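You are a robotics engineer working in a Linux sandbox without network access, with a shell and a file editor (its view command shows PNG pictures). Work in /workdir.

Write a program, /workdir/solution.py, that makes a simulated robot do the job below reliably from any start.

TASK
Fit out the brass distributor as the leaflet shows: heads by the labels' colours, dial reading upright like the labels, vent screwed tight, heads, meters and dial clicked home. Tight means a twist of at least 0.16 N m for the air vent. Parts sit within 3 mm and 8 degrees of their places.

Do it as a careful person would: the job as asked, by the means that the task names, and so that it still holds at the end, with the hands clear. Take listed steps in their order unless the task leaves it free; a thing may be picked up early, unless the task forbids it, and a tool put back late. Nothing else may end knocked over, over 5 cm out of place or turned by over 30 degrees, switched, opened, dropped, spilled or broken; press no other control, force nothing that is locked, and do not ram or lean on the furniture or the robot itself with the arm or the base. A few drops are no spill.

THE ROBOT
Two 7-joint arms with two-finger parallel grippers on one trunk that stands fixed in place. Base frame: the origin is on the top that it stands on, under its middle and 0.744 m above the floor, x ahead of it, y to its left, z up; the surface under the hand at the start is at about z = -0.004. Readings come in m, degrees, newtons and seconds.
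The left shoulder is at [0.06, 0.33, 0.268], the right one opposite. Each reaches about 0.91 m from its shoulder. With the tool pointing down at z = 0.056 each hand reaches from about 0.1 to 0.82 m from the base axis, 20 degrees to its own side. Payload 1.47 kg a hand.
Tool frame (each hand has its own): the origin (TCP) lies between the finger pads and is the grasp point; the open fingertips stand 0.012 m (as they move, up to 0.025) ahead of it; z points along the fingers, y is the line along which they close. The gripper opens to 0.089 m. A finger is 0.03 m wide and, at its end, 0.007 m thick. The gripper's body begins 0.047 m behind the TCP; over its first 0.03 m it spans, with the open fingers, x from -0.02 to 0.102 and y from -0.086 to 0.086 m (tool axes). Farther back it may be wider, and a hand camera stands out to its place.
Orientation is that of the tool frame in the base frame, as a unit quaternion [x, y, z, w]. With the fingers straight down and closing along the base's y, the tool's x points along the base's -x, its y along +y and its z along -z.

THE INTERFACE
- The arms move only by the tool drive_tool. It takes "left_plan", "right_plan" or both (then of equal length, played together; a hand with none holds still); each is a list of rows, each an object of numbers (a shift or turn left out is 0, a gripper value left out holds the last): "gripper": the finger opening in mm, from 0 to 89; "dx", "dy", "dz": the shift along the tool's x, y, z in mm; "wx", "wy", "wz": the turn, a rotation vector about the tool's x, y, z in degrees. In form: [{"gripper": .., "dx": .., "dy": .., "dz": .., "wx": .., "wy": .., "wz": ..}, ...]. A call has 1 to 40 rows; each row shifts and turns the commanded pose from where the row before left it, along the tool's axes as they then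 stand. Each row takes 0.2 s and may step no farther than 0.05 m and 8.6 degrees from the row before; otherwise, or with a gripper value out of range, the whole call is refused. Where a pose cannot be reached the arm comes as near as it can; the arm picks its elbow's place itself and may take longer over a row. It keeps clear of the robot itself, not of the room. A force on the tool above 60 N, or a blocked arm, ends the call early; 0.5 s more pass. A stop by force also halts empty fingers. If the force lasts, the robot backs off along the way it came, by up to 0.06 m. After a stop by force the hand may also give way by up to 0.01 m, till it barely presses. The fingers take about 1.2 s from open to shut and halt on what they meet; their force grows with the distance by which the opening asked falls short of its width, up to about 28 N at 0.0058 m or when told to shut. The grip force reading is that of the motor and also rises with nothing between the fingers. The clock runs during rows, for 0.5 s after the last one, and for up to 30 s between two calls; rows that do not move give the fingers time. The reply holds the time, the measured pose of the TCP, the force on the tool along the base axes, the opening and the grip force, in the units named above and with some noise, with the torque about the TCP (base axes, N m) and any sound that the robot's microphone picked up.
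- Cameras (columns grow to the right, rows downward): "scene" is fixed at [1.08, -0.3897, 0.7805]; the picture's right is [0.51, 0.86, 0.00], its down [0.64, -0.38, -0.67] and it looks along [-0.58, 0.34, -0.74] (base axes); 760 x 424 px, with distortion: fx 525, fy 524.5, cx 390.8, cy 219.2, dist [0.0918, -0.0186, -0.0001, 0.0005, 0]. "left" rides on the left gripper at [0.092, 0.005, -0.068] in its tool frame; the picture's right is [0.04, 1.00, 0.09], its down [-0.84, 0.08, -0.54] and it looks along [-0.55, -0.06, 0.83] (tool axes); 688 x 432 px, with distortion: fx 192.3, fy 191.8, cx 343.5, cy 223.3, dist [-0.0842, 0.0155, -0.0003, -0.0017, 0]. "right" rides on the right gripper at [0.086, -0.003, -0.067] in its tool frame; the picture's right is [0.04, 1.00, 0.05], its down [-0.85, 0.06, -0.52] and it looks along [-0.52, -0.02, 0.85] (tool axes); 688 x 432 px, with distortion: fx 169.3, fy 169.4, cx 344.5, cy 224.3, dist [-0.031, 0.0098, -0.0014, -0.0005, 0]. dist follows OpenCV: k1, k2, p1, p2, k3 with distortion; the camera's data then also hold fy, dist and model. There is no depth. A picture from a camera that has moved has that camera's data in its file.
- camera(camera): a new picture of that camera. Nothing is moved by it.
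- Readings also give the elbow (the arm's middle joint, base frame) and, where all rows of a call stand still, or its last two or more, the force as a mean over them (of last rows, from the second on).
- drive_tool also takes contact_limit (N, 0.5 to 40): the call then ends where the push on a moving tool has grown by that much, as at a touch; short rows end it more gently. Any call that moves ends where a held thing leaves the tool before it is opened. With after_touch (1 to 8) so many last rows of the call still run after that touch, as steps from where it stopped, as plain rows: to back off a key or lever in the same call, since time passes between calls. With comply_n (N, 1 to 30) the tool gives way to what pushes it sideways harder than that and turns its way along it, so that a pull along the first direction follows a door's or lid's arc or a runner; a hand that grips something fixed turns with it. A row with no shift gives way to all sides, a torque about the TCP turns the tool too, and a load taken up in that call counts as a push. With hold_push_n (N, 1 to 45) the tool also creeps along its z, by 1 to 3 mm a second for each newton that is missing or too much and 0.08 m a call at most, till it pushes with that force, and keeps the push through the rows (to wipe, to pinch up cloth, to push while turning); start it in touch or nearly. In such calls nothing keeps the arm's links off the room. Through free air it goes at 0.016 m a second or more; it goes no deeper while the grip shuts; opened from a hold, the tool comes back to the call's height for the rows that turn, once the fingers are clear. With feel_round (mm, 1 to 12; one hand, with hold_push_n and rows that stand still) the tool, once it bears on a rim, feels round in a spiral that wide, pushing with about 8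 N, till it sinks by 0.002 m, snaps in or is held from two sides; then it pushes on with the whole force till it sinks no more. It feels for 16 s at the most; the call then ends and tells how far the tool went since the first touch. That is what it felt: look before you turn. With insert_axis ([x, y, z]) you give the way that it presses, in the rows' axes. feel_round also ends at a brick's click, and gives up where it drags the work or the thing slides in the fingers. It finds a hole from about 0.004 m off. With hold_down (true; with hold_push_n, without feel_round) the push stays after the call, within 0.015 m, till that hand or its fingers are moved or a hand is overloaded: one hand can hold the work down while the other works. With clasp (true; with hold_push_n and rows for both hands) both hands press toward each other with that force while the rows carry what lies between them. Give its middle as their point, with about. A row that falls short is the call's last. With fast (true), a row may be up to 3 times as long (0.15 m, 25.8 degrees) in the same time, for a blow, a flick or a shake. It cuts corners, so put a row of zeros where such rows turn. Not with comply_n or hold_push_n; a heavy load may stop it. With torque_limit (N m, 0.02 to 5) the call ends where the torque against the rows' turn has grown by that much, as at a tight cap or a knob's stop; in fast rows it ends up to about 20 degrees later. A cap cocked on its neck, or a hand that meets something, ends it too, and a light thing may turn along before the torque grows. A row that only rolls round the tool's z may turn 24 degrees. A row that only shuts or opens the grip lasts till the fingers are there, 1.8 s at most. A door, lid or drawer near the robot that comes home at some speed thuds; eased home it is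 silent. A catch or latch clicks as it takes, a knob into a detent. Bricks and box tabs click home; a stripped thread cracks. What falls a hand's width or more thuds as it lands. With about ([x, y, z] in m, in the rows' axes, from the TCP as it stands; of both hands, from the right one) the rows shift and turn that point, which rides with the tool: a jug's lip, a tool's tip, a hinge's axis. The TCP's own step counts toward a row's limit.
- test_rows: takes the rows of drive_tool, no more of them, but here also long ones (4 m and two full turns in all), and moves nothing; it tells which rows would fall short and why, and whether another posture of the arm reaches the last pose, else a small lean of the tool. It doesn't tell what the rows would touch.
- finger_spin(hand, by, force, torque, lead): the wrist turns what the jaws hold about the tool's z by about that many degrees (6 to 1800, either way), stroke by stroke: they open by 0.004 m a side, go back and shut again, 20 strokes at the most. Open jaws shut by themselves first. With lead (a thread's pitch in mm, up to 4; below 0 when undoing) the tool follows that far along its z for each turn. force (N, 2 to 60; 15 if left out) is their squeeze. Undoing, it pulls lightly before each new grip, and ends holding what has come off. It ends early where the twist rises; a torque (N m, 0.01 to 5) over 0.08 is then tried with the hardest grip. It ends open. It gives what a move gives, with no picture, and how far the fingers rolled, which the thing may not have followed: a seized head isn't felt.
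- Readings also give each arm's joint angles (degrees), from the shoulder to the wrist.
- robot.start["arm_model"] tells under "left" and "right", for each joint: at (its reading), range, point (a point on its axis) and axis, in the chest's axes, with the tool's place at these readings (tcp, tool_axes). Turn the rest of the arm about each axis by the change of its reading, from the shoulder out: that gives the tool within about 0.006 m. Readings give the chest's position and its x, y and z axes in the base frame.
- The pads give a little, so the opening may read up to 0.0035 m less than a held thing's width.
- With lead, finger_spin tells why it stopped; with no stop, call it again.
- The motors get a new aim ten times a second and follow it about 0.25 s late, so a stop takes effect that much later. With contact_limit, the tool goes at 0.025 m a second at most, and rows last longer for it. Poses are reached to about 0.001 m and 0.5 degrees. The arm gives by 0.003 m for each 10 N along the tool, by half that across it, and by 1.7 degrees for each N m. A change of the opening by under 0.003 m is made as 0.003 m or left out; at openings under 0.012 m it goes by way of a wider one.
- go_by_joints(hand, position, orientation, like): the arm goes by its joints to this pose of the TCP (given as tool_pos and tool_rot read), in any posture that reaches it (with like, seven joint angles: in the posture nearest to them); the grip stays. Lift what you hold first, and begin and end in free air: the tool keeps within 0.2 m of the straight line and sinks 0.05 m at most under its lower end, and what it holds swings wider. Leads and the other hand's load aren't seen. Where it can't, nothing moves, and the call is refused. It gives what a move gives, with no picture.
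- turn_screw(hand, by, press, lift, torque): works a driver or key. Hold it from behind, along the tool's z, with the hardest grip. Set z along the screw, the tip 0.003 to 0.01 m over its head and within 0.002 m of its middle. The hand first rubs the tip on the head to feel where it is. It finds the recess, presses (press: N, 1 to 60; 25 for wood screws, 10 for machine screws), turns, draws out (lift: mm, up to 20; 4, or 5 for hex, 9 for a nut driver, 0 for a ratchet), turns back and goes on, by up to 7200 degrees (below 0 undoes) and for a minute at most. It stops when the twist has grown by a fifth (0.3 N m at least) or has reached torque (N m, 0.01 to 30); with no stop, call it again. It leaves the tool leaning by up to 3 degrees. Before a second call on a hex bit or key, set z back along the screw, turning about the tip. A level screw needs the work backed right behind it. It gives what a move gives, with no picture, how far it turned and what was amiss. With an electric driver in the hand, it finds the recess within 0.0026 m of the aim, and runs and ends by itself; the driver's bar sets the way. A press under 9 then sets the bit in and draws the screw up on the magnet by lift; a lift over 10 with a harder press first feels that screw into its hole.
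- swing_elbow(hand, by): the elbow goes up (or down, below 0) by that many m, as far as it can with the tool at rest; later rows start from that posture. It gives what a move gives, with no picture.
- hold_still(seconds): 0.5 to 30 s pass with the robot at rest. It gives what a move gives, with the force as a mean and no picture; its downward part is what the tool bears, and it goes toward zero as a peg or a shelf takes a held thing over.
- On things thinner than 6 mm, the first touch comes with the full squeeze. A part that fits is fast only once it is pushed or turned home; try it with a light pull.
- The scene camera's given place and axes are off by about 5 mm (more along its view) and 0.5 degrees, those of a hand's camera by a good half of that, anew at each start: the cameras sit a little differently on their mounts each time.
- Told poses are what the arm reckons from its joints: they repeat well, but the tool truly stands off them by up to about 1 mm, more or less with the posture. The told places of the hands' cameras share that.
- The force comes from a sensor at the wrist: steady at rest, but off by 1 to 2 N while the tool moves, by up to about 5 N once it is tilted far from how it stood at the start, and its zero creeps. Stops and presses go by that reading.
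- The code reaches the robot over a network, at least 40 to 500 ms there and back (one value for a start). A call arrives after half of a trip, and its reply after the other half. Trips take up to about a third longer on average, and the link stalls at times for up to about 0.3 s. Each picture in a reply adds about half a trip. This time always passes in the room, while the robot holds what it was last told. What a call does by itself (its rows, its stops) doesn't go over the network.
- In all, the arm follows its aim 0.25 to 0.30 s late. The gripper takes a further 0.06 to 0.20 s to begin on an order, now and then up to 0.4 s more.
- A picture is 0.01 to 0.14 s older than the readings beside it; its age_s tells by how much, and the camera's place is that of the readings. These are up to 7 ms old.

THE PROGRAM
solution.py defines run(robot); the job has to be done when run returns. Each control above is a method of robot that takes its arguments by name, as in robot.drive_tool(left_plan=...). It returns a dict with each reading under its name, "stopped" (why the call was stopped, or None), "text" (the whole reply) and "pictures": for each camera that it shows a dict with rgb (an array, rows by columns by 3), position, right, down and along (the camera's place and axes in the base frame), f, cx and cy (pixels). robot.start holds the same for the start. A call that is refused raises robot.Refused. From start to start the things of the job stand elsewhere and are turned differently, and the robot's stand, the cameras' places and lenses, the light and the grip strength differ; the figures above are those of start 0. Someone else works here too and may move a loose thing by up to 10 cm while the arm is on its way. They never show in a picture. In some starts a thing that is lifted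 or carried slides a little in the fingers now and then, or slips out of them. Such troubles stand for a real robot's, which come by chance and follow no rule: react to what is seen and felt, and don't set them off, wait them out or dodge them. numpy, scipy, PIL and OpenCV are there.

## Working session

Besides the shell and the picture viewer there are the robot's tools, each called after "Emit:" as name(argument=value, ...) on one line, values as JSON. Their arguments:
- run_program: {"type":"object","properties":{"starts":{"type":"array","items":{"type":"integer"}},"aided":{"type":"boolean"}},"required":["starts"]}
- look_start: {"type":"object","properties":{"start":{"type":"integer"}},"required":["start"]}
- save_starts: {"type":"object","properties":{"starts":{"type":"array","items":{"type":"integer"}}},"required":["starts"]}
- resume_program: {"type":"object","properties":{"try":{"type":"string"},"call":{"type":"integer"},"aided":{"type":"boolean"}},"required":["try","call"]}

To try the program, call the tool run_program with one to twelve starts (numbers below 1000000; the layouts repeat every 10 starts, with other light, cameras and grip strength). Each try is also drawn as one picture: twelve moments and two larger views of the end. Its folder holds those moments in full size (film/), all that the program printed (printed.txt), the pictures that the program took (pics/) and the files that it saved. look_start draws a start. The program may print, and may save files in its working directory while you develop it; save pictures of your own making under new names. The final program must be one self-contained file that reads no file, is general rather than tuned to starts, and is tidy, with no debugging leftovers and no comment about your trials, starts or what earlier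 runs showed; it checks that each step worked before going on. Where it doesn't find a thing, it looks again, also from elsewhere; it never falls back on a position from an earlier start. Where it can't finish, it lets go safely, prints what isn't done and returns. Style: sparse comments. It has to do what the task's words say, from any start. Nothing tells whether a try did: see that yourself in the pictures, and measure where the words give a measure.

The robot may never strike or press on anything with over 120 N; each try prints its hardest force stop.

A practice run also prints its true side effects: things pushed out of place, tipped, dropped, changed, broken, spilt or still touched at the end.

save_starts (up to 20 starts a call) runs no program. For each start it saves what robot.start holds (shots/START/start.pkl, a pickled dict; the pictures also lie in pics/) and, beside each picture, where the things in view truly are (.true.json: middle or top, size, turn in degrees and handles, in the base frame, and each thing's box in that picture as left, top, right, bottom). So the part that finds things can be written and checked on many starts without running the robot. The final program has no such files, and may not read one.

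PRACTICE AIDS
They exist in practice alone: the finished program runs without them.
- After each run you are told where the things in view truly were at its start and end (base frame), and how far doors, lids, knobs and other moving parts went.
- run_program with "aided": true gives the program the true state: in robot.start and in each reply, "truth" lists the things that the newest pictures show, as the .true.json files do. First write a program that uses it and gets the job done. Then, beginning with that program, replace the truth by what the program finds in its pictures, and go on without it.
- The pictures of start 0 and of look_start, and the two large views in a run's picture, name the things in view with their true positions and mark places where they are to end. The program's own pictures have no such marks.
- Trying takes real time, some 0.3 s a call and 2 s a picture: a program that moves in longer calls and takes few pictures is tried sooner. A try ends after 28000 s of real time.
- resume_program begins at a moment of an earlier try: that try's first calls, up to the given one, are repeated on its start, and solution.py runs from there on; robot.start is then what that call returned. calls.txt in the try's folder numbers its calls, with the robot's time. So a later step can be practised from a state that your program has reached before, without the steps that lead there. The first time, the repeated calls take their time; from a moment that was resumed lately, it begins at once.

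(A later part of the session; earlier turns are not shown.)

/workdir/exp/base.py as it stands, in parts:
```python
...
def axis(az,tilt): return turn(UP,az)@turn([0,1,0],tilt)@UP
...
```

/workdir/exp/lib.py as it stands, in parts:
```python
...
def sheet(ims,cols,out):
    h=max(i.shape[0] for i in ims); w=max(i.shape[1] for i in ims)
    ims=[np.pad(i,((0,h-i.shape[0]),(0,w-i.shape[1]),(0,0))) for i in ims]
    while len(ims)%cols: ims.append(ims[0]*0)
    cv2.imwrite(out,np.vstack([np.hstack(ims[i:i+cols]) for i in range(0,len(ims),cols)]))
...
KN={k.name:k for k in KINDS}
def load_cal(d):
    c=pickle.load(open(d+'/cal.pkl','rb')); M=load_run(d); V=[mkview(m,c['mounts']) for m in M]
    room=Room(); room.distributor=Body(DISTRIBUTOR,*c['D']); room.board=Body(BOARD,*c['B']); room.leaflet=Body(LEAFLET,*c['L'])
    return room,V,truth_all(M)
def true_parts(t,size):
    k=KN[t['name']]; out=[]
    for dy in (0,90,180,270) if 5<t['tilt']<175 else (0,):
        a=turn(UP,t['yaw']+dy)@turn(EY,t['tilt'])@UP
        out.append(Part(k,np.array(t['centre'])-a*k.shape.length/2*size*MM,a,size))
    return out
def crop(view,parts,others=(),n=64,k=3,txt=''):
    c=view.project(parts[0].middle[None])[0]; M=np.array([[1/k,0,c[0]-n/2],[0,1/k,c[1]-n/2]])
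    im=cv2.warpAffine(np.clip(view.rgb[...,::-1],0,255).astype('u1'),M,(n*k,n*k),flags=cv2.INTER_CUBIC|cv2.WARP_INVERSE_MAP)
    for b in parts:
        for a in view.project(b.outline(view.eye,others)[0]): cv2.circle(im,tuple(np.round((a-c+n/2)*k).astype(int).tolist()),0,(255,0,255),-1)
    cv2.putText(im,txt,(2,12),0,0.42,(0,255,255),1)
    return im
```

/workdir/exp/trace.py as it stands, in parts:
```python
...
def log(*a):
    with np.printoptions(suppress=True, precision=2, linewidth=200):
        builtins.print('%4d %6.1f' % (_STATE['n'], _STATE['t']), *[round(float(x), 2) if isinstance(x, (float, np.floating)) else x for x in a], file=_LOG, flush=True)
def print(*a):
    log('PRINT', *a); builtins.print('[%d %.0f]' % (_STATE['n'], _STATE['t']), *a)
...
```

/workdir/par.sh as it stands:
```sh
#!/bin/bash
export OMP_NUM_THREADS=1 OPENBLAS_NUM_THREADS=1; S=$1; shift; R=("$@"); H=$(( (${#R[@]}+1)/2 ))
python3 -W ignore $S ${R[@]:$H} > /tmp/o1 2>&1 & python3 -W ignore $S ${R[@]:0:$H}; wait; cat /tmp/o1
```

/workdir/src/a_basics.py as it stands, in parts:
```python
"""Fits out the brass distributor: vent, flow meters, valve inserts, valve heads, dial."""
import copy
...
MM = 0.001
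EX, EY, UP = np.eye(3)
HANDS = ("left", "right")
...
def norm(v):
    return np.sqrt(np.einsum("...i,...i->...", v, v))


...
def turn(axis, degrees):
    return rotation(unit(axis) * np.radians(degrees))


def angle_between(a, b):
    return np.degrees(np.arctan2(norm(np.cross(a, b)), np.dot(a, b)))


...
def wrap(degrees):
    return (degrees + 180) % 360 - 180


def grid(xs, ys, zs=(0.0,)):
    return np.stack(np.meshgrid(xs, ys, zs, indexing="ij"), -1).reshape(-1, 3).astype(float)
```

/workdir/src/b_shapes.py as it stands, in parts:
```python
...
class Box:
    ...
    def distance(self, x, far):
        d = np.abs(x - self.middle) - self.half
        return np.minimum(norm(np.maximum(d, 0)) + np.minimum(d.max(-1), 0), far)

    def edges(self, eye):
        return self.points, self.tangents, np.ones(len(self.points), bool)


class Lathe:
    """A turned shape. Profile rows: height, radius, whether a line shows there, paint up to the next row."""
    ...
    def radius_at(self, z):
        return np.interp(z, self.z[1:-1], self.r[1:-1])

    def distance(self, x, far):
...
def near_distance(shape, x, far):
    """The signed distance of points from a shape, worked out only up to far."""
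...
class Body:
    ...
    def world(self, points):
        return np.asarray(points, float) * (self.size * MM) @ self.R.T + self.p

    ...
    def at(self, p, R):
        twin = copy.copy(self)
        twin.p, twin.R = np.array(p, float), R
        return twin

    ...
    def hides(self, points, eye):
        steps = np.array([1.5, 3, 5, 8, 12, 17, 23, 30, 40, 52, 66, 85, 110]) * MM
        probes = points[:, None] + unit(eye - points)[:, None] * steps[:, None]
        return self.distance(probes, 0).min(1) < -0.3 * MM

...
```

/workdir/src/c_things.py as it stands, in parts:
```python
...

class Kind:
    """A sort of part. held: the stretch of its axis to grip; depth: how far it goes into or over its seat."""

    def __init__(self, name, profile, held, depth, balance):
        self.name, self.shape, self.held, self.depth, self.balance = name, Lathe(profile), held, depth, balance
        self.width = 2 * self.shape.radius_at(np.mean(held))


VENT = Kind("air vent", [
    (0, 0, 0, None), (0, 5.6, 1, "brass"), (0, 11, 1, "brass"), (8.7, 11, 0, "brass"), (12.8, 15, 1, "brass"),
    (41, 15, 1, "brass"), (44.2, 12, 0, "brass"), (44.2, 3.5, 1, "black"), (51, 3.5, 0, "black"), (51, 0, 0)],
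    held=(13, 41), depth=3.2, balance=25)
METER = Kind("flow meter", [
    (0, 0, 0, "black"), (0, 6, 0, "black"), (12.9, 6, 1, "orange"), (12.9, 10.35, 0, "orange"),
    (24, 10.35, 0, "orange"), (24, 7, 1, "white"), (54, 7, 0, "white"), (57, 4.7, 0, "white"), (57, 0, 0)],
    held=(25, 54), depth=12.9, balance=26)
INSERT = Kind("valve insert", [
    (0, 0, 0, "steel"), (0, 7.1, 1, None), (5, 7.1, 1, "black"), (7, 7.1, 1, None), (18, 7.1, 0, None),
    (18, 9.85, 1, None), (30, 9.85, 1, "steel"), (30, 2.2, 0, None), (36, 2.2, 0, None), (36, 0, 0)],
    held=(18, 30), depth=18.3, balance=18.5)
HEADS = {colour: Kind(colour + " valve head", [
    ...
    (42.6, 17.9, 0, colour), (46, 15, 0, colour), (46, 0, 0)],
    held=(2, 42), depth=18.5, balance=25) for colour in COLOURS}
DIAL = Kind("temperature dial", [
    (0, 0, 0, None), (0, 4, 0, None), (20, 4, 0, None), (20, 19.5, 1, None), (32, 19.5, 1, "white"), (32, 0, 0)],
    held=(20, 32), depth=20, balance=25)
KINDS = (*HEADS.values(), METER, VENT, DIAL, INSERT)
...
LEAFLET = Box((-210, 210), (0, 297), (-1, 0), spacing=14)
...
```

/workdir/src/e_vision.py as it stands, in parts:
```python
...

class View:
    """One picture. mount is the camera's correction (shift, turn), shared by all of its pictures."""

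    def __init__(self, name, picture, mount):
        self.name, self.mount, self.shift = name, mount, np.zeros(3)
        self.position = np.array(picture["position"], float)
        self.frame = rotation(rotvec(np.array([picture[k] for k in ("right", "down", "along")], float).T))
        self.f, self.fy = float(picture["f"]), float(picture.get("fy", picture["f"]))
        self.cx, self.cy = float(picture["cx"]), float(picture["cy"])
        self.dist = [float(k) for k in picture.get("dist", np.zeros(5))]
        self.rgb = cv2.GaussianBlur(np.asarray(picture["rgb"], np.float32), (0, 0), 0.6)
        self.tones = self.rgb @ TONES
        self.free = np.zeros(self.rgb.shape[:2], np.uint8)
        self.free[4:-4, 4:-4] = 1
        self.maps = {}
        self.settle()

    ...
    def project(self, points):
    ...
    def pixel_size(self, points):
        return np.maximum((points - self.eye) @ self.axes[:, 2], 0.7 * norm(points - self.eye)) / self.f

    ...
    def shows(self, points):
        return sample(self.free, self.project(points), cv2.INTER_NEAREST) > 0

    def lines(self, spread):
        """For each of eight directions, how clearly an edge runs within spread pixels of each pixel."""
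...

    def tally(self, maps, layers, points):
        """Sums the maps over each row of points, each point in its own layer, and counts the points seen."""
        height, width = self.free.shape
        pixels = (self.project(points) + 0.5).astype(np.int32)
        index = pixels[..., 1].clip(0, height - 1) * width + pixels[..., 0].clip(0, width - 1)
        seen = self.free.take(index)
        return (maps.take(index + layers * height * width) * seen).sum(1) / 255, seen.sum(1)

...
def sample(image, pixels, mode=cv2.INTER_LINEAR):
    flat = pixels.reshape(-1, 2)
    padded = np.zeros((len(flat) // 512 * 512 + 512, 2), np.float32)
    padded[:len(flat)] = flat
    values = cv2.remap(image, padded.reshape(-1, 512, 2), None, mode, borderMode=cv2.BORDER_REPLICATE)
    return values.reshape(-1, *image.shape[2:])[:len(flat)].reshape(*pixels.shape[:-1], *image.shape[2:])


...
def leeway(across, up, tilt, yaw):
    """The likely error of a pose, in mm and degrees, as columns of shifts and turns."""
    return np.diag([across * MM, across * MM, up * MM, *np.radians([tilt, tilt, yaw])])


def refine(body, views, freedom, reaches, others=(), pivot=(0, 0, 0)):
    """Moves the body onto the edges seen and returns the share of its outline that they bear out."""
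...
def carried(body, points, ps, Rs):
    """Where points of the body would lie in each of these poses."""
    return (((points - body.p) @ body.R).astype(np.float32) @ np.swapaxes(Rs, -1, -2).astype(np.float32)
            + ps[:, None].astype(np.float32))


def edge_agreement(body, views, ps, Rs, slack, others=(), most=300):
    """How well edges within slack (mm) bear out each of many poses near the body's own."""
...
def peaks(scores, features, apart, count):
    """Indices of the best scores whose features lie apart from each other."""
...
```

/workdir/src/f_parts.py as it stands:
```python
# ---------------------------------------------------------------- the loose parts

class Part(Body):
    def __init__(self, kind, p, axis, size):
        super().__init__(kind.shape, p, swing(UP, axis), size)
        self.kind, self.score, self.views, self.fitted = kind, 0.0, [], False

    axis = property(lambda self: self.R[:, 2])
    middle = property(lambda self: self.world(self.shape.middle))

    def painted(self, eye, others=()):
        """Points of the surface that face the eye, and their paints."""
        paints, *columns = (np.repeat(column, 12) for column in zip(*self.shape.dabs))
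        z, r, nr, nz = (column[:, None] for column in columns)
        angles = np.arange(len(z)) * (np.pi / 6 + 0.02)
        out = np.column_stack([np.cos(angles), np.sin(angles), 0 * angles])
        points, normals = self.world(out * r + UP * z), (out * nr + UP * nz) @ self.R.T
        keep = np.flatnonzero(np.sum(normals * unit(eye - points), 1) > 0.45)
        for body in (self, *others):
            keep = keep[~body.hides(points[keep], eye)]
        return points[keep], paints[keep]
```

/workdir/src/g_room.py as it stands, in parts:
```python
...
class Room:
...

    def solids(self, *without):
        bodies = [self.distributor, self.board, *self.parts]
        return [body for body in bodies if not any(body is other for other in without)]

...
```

View /workdir/v/a.png

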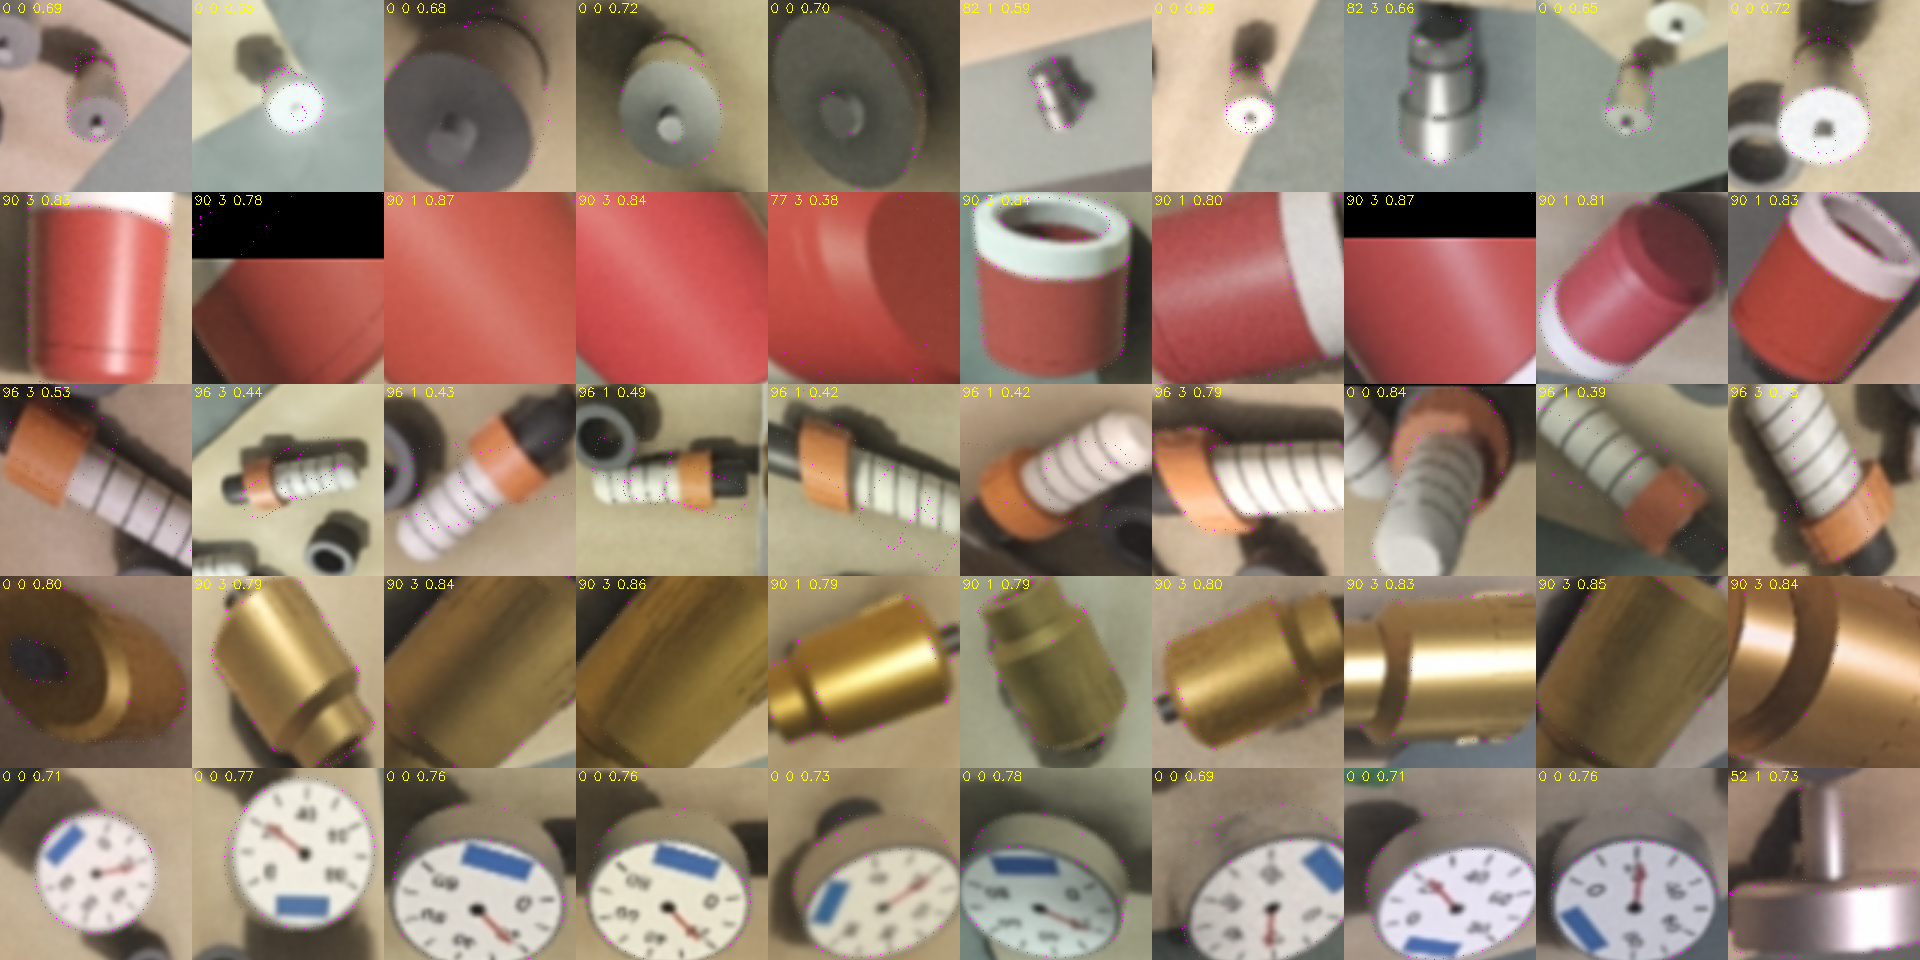

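```bash
cd /workdir && python3 - <<'E'
s=open('src/b_shapes.py').read()
s=s.replace('''    def edges(self, eye):
        return [np.concatenate(column)''','''    @functools.cached_property
    def relief(self):
        cells = grid(*(np.arange(-half - 2, half + 3) + middle for middle, half in zip(self.middle[:2], self.half[:2])))
        heights = np.full(len(cells), -100, np.float32)
        for member in self.members:
            top = member.middle[2] + member.half[2]
            under = near_distance(member, cells + (top - 0.1) * UP, 1) < 0
            heights[under] = np.maximum(heights[under], top)
        return cells[0, :2], heights.reshape(len(np.unique(cells[:, 0])), -1).T.copy()

    def height(self, x):
        corner, heights = self.relief
        return sample(heights, x[..., :2] - corner, cv2.INTER_NEAREST)

    def edges(self, eye):
        return [np.concatenate(column)''')
open('src/b_shapes.py','w').write(s)

s=open('src/g_room.py').read()
s=s.replace('''    def solids(''','''    def ground(self, points):
        """The height of what a thing would lie on at these places."""
        heights = self.table
        for body in (self.board, self.distributor):
            local = body.local(points)
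            heights = np.maximum(heights, points[..., 2] + (body.shape.height(local) - local[..., 2]) * body.size * MM)
        return heights

    def solids(''')
open('src/g_room.py','w').write(s)

s=open('src/c_things.py').read()
a=s.index('class Kind'); b=s.index('VENT =')
s=s[:a]+'''class Kind:
    """A sort of part.

    grips: stretches of its axis to hold it by, the best first; depth: how far it goes into or over its seat;
    rests: the tilts at which it stays on a flat top; badge: a paint that gives it away, and where on its axis.
    """

    def __init__(self, name, profile, grips, depth, rests, badge):
        self.name, self.shape, self.grips, self.depth, self.rests, self.badge = name, Lathe(profile), grips, depth, rests, badge


'''+s[b:]
s=s.replace('held=(13, 41), depth=3.2, balance=25','grips=[(13, 41)], depth=3.2, rests=(0, 90), badge=("brass", 26)')
s=s.replace('held=(25, 54), depth=12.9, balance=26','grips=[(25, 54), (13, 23.9), (0.5, 12)], depth=12.9, rests=(0, 96), badge=("orange", 18.5)')
s=s.replace('held=(18, 30), depth=18.3, balance=18.5','grips=[(18.1, 29.9), (0.5, 17)], depth=18.3, rests=(0, 82), badge=("busy", 18)')
s=s.replace('held=(2, 42), depth=18.5, balance=25','grips=[(1, 42.5)], depth=18.5, rests=(0, 90, 180), badge=(colour, 26)')
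s=s.replace('held=(20, 32), depth=20, balance=25','grips=[(20.1, 31.9)], depth=20, rests=(0, 52, 90, 180), badge=("busy", 26)')
open('src/c_things.py','w').write(s)

s=open('src/e_vision.py').read()
s=s.replace('''

class View:''','''WOOD = np.array([0.80, 0.75, 0.66], np.float32)
HUES = {"red": (0, 22, 0.33), "orange": (24, 20, 0.3), "brass": (44, 20, 0.29), "green": (136, 45, 0.2), "blue": (215, 40, 0.24)}
PAINTS = (*HUES, "white", "steel", "black", "busy")


class View:''',1)
s=s.replace('''        self.maps = {}
''','''        self.maps, self.wood = {}, 240 * WOOD
''')
s=s.replace('''    def tally(''','''    def paints(self):
        """How much each pixel looks like each paint, judged against the colour of the board."""
        if "paints" not in self.maps:
            red, green, blue = cv2.split(np.log(self.rgb * (WOOD / self.wood) + 0.04))
            a, b, light = red - (green + blue) / 2, 0.866 * (green - blue), (red + green + blue) / 3
            hue, chroma = np.degrees(np.arctan2(b, a)), np.hypot(a, b)
            layers = [ramp(np.abs(wrap(hue - middle)), span, 0.6 * span) * ramp(chroma, 0.75 * least, 1.25 * least)
                      for middle, span, least in HUES.values()]
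            busy = np.mean([cv2.dilate(layer, np.ones((15, 15))) for layer in self.lines(1)], 0, np.float32) / 255
            layers += [ramp(chroma, 0.17, 0.08) * ramp(light, -1.1, -0.6), ramp(chroma, 0.13, 0.05),
                       ramp(light, -0.6, -1.05), ramp(busy, 0.3, 0.8)]
            self.maps["paints"] = (255 * np.array(layers)).astype(np.uint8)
        return self.maps["paints"]

    def tally(''')
open('src/e_vision.py','w').write(s)
s=open('src/a_basics.py').read()
s=s.replace('''def grid(''','''def ramp(x, zero, one):
    return np.clip((x - zero) / (one - zero), 0, 1)


def grid(''')
open('src/a_basics.py','w').write(s)
s=open('src/g_room.py').read()
s=s.replace('''    def solids(''','''    def balance(self, view):
        """Notes the colour that the board has in this picture, and tells whether it shows enough of it."""
        points = self.board.world(grid(np.linspace(-350, 350, 36), np.linspace(-105, 105, 11)))
        colours = sample(view.rgb, view.project(points[self.seen(points, view, *self.parts)]))
        if len(colours) >= 12:
            view.wood = np.median(colours[colours.sum(1) >= np.median(colours.sum(1))], 0)
        return len(colours) >= 12

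    def seen(self, points, view, *without):
        eye, local = self.leaflet.local(view.eye), self.leaflet.local(points)
        share = eye[2] / (eye[2] - local[:, 2] + 1e-9)
        crossing = eye + (local - eye) * share[:, None]
        shown = view.shows(points) & ~((0 < share) & (share < 1) & (LEAFLET.distance(crossing, 20) < 10))
        for body in self.solids(self.board, *without):
            shown[shown] = ~body.hides(points[shown], view.eye)
        return shown

    def solids(''')
open('src/g_room.py','w').write(s)
E
cat >> src/f_parts.py <<'E'

    def agreement(self, views, ps, Rs, slack, others=(), most=200):
        """How well edges and colours bear out each of many poses near the part's own."""
        total, seen = 0, 1e-9
        for view in views:
            points, paints = self.painted(view.eye, others)
            for paint in np.unique(paints):
                dabs = points[paints == paint]
                weight = np.sqrt(len(dabs)) / view.pixel_size(self.p)
                dabs = dabs[::4 * len(dabs) // most + 1]
                found, count = view.tally(view.paints(), PAINTS.index(paint), carried(self, dabs, ps, Rs))
                total, seen = total + weight * found / len(dabs), seen + weight * (0.85 * count / len(dabs) + 0.15)
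        return edge_agreement(self, views, ps, Rs, slack, others, most) * (0.4 + 0.6 * total / seen)

    def rate(self, views, others=()):
        return float(self.agreement(views, self.p[None], self.R[None], 1, others)[0])

    def fit(self, views, others, freedom, reaches=(1.5, 1, 1)):
        refine(self, views, freedom, reaches, others, self.shape.middle)
        self.views, self.score = list(views), self.rate(views, others)

    def overlaps(self, other):
        heights = np.linspace(0.2, 0.8, 4) * self.shape.length
        return (other.distance(self.world(UP * heights[:, None])) < 0.4 * MM * self.shape.radius_at(heights)).any()


def settled(kind, room, spots, yaw, tilt):
    """The poses in which a part comes to rest with its badge over these spots."""
    shape, scale = kind.shape, room.board.size * MM
    heights = np.concatenate([shape.z, np.linspace(0, shape.length, 6)[1:-1]])
    radii = np.concatenate([shape.r, shape.radius_at(heights[len(shape.z):])])
    lying = 0 < tilt < 180
    sides = [(1, 0, 0), (0.6, 0.8, 0), (0.6, -0.8, 0)] if lying else [(0.5, 0, 0), (-0.25, 0.43, 0), (-0.25, -0.43, 0)]
    skin = np.vstack([np.outer(radii, side) + np.outer(heights - kind.badge[1], UP) for side in sides]) * scale
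    leans = np.array([0, -9, 9, -18, 18] if lying else [0])
    Rs = np.array([turn(UP, yaw) @ turn(EY, tilt + lean) for lean in leans])
    points = (skin @ np.swapaxes(Rs, 1, 2))[:, None] + spots[:, None]
    lifts = (room.ground(points) - points[..., 2]).max(2)
    balance = heights[np.argsort((skin[:len(heights)] @ Rs[0].T)[:, 2])[:3]].mean() - kind.badge[1]
    best = (lifts + (Rs[:, 2, 2] * balance * scale + 2e-5 * np.abs(leans))[:, None]).argmin(0)
    badges = spots + UP * lifts[best, np.arange(len(spots)), None]
    return badges - Rs[best, :, 2] * kind.badge[1] * scale, Rs[best]


def best_views(room, views, point, count, *without):
    probes = point + grid((-0.012, 0.012), (-0.012, 0.012))
    views = [view for view in views if room.seen(probes, view, *without).sum() >= 3 and norm(view.eye - point) > 0.085]
    return sorted(views, key=lambda view: view.pixel_size(point))[:count]


def search(kind, room, views, spots, others, count):
    """The likeliest parts of this kind over these spots, the best first, apart from the other parts."""
    spots = spots * (1, 1, 0) + UP * (room.ground(spots) + 0.016)[:, None]
    for other in others:
        spots = spots[other.distance(spots) > 0.003]
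    found, seen = 0, 0
    for view in views:
        weight = (view.pixel_size(spots) < 0.004) / view.pixel_size(spots).clip(0.001)
        paint, shown = view.tally(view.paints(), PAINTS.index(kind.badge[0]), spots[:, None])
        found, seen = found + weight * paint, seen + weight * shown
    spots = spots[found > 0.3 * seen + 30]
    cells, cell_of = np.unique(np.floor(spots[:, :2] / 0.05), axis=0, return_inverse=True)
    poses = []
    for group in (spots[cell_of.ravel() == k] for k in range(len(cells))):
        near = best_views(room, views, group.mean(0), 4, *room.parts)
        if len(near) < min(2, len(views)):
            continue
        central = norm(group - group.mean(0)).argmin()
        for tilt in kind.rests:
            for yaw in range(0, 360, 15) if 0 < tilt < 180 else (0,):
                ps, Rs = settled(kind, room, group, yaw, tilt)
                model = Part(kind, ps[central], UP, room.board.size).at(ps[central], Rs[central])
                scores = model.agreement(near, ps, Rs, 2.5, most=48)
                poses += [(scores[i], ps[i], Rs[i, :, 2]) for i in peaks(scores, ps, 0.01, 2)]
    if not poses:
        return []
    scores, ps, axes = (np.array(column) for column in zip(*poses))
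    ends = np.hstack([ps, ps + axes * kind.shape.length * MM])
    parts = [Part(kind, ps[i], axes[i], room.board.size) for i in peaks(scores, ends, 0.014, 6 + 8 * count)]
    solids = [room.board, room.distributor, *others]
    for part in parts:
        near = best_views(room, views, part.middle, 5, *room.parts)
        if near:
            part.fit(near, solids, leeway(3, 1.5, 5 if abs(part.axis[2]) < 0.99 else 1, 10), (2.5, 2, 1.5, 1, 1))
    chosen = []
    for part in sorted(parts, key=lambda part: -part.score):
        if not any(part.overlaps(other) for other in (*others, *chosen)):
            chosen.append(part)
    return chosen
E
cat > exp/t4.py <<'E'
exec(open('/workdir/exp/lib.py').read())
ims=[]
for d in sys.argv[1:]:
    room,V,T=load_cal(d); B=room.board; use=[]
    for h in HANDS:
        w=[v for v in V[3:] if v.name==h][1:]; use+=w[:3]+w[-3:]
    for v in use: room.balance(v)
    spots=B.world(grid(np.arange(-490,490,3),np.arange(-250,250,3))); out=[]
    for k in KINDS:
        n=3 if k in (METER,INSERT) else 1; t0=time.time()
        F=search(k,room,use,spots,room.parts,n); room.parts+=F[:n]; s=k.name.split()[0][:4]+' %.0fs'%(time.time()-t0)
        for i,p in enumerate(F[:n+1]):
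            t=min([t for t in T if t['name']==k.name],key=lambda t:norm(p.middle-t['centre'])); e=norm(p.middle-t['centre'])*1000; a=angle_between(p.axis,UP)-t['tilt']
            bad=e>3.5 or abs(a)>5
            s+=(' %.2f'%p.score+('!!(%.0f,%.0f)'%(e,a) if bad else '')) if i<n else '/%.2f'%p.score
            if (bad and i<n or i==n and p.score>0.45) and p.views: ims+=[crop(v,[p],n=80,k=2,txt=d[-3:]+k.name[:5]+' %.2f'%p.score) for v in p.views[:2]]
        out.append(s)
    print(d[-3:],' | '.join(out),flush=True)
    pickle.dump([(p.kind.name,p.p,p.axis) for p in room.parts],open(d+'/parts.pkl','wb'))
if ims: sheet(ims,12,'v/t4_%s.png'%sys.argv[1][-1])
E
rm -f v/t4_*; time ./par.sh exp/t4.py runs/00[67]_*
```

```text
rt4 red 2s 0.73/0.09 | gree 1s 0.71 | blue 1s 0.75 | flow 3s 0.51 0.50 0.43/0.14 | air 6s 0.64/0.16 | temp 30s 0.59/0.18 | valv 22s 0.52 0.50 0.46/0.27
rt7 red 2s 0.67/0.06 | gree 1s 0.69 | blue 1s 0.75 | flow 5s 0.57 0.54 0.47/0.18 | air 4s 0.60/0.19 | temp 24s 0.61/0.10 | valv 17s 0.56 0.47 0.43/0.39
rt1 red 3s 0.69 | gree 1s 0.71/0.07 | blue 1s 0.68/0.09 | flow 4s 0.58 0.55 0.55/0.13 | air 4s 0.65/0.17 | temp 25s 0.60 | valv 18s 0.51 0.51 0.48/0.19
t21 red 2s 0.66 | gree 1s 0.70 | blue 1s 0.68/0.10 | flow 3s 0.54 0.51 0.48/0.07 | air 4s 0.65/0.14 | temp 28s 0.62 | valv 19s 0.53 0.52 0.49/0.19
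t22 red 2s 0.66/0.23 | gree 1s 0.57 | blue 1s 0.56 | flow 3s 0.57 0.50 0.21!!(11,1)/0.13 | air 5s 0.55/0.18 | temp 28s 0.32!!(7,40)/0.12 | valv 19s 0.41 0.40 0.39/0.23
t23 red 3s 0.66 | gree 1s 0.61 | blue 1s 0.76 | flow 4s 0.50 0.48 0.47/0.22 | air 6s 0.65/0.18 | temp 31s 0.62 | valv 22s 0.50 0.43 0.28/0.24
t25 red 2s 0.56/0.13 | gree 1s 0.64 | blue 1s 0.64 | flow 4s 0.52 0.49 0.45/0.15 | air 5s 0.56/0.15 | temp 28s 0.56 | valv 20s 0.48 0.42 0.40/0.27
t26 red 3s 0.67/0.17 | gree 1s 0.70 | blue 1s 0.70 | flow 4s 0.55 0.42 0.21!!(12,1)/0.13 | air 5s 0.61/0.16 | temp 25s 0.56/0.17 | valv 18s 0.46 0.43 0.30/0.25
t27 red 3s 0.69 | gree 1s 0.67 | blue 2s 0.73 | flow 4s 0.56 0.49 0.46/0.10 | air 4s 0.67/0.19 | temp 29s 0.56 | valv 21s 0.52 0.45 0.44/0.26
t28 red 2s 0.69 | gree 1s 0.53/0.12 | blue 1s 0.64 | flow 4s 0.55 0.51 0.47/0.15 | air 4s 0.57/0.13 | temp 26s 0.18!!(542,-3)/0.16 | valv 19s 0.52 0.46 0.27!!(252,83)/0.25
t29 red 2s 0.68/0.10 | gree 1s 0.71/0.12 | blue 2s 0.67 | flow 4s 0.49 0.49 0.32!!(4,-13)/0.22 | air 5s 0.58/0.12 | temp 35s 0.51/0.06 | valv 23s 0.44 0.43 0.42/0.32
rt8 red 2s 0.72 | gree 1s 0.59 | blue 1s 0.54!!(1,-5) | flow 3s 0.57 0.51 0.51/0.15 | air 5s 0.60/0.13 | temp 28s 0.13!!(298,38)/0.11 | valv 20s 0.50 0.43 0.29/0.27
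real	6m15.589s
user	12m14.870s
sys	0m0.995s
```

```bash
cd /workdir && cat > exp/t5.py <<'E'
exec(open('/workdir/exp/lib.py').read())
ims=[]
for d,n,i in (('007_start22','temperature dial',0),('007_start28','temperature dial',0),('007_start28','valve insert',1),('007_start26','valve insert',1),('007_start29','flow meter',2)):
    d='runs/'+d; room,V,T=load_cal(d); B=room.board; use=[]
    for h in HANDS:
        w=[v for v in V[3:] if v.name==h][1:]; use+=w[:3]+w[-3:]
    for v in use: room.balance(v)
    ts=[t for t in T if t['name']==n and t['tilt']>5]; print([(t['centre'],t['tilt'],t['yaw'],B.local(np.array(t['centre'])).round()) for t in ts])
    if n=='flow meter': n,p,a=[x for x in pickle.load(open(d+'/parts.pkl','rb')) if x[0]==n][2]; cs=[Part(KN[n],p,a,B.size)]
    else: cs=true_parts(ts[0],B.size)
    vs=best_views(room,use,cs[0].middle,5)
    for p in cs: p.fit(vs,room.solids(),leeway(1,1,2,2))
    p=max(cs,key=lambda p:p.score)
    ims+=[crop(v,[p],n=64,k=4,txt='%.2f e%.2f'%(p.rate([v]),edge_agreement(p,[v],p.p[None],p.R[None],1)[0])) for v in (vs*2)[:5]]
sheet(ims,5,'v/a.png')
E
export OMP_NUM_THREADS=1 OPENBLAS_NUM_THREADS=1; python3 -W ignore exp/t5.py
```

```text
[]Traceback (most recent call last):
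  File "/workdir/exp/t5.py", line 10, in <module>
    else: cs=true_parts(ts[0],B.size)
                        ~~^^^
IndexError: list index out of range
```

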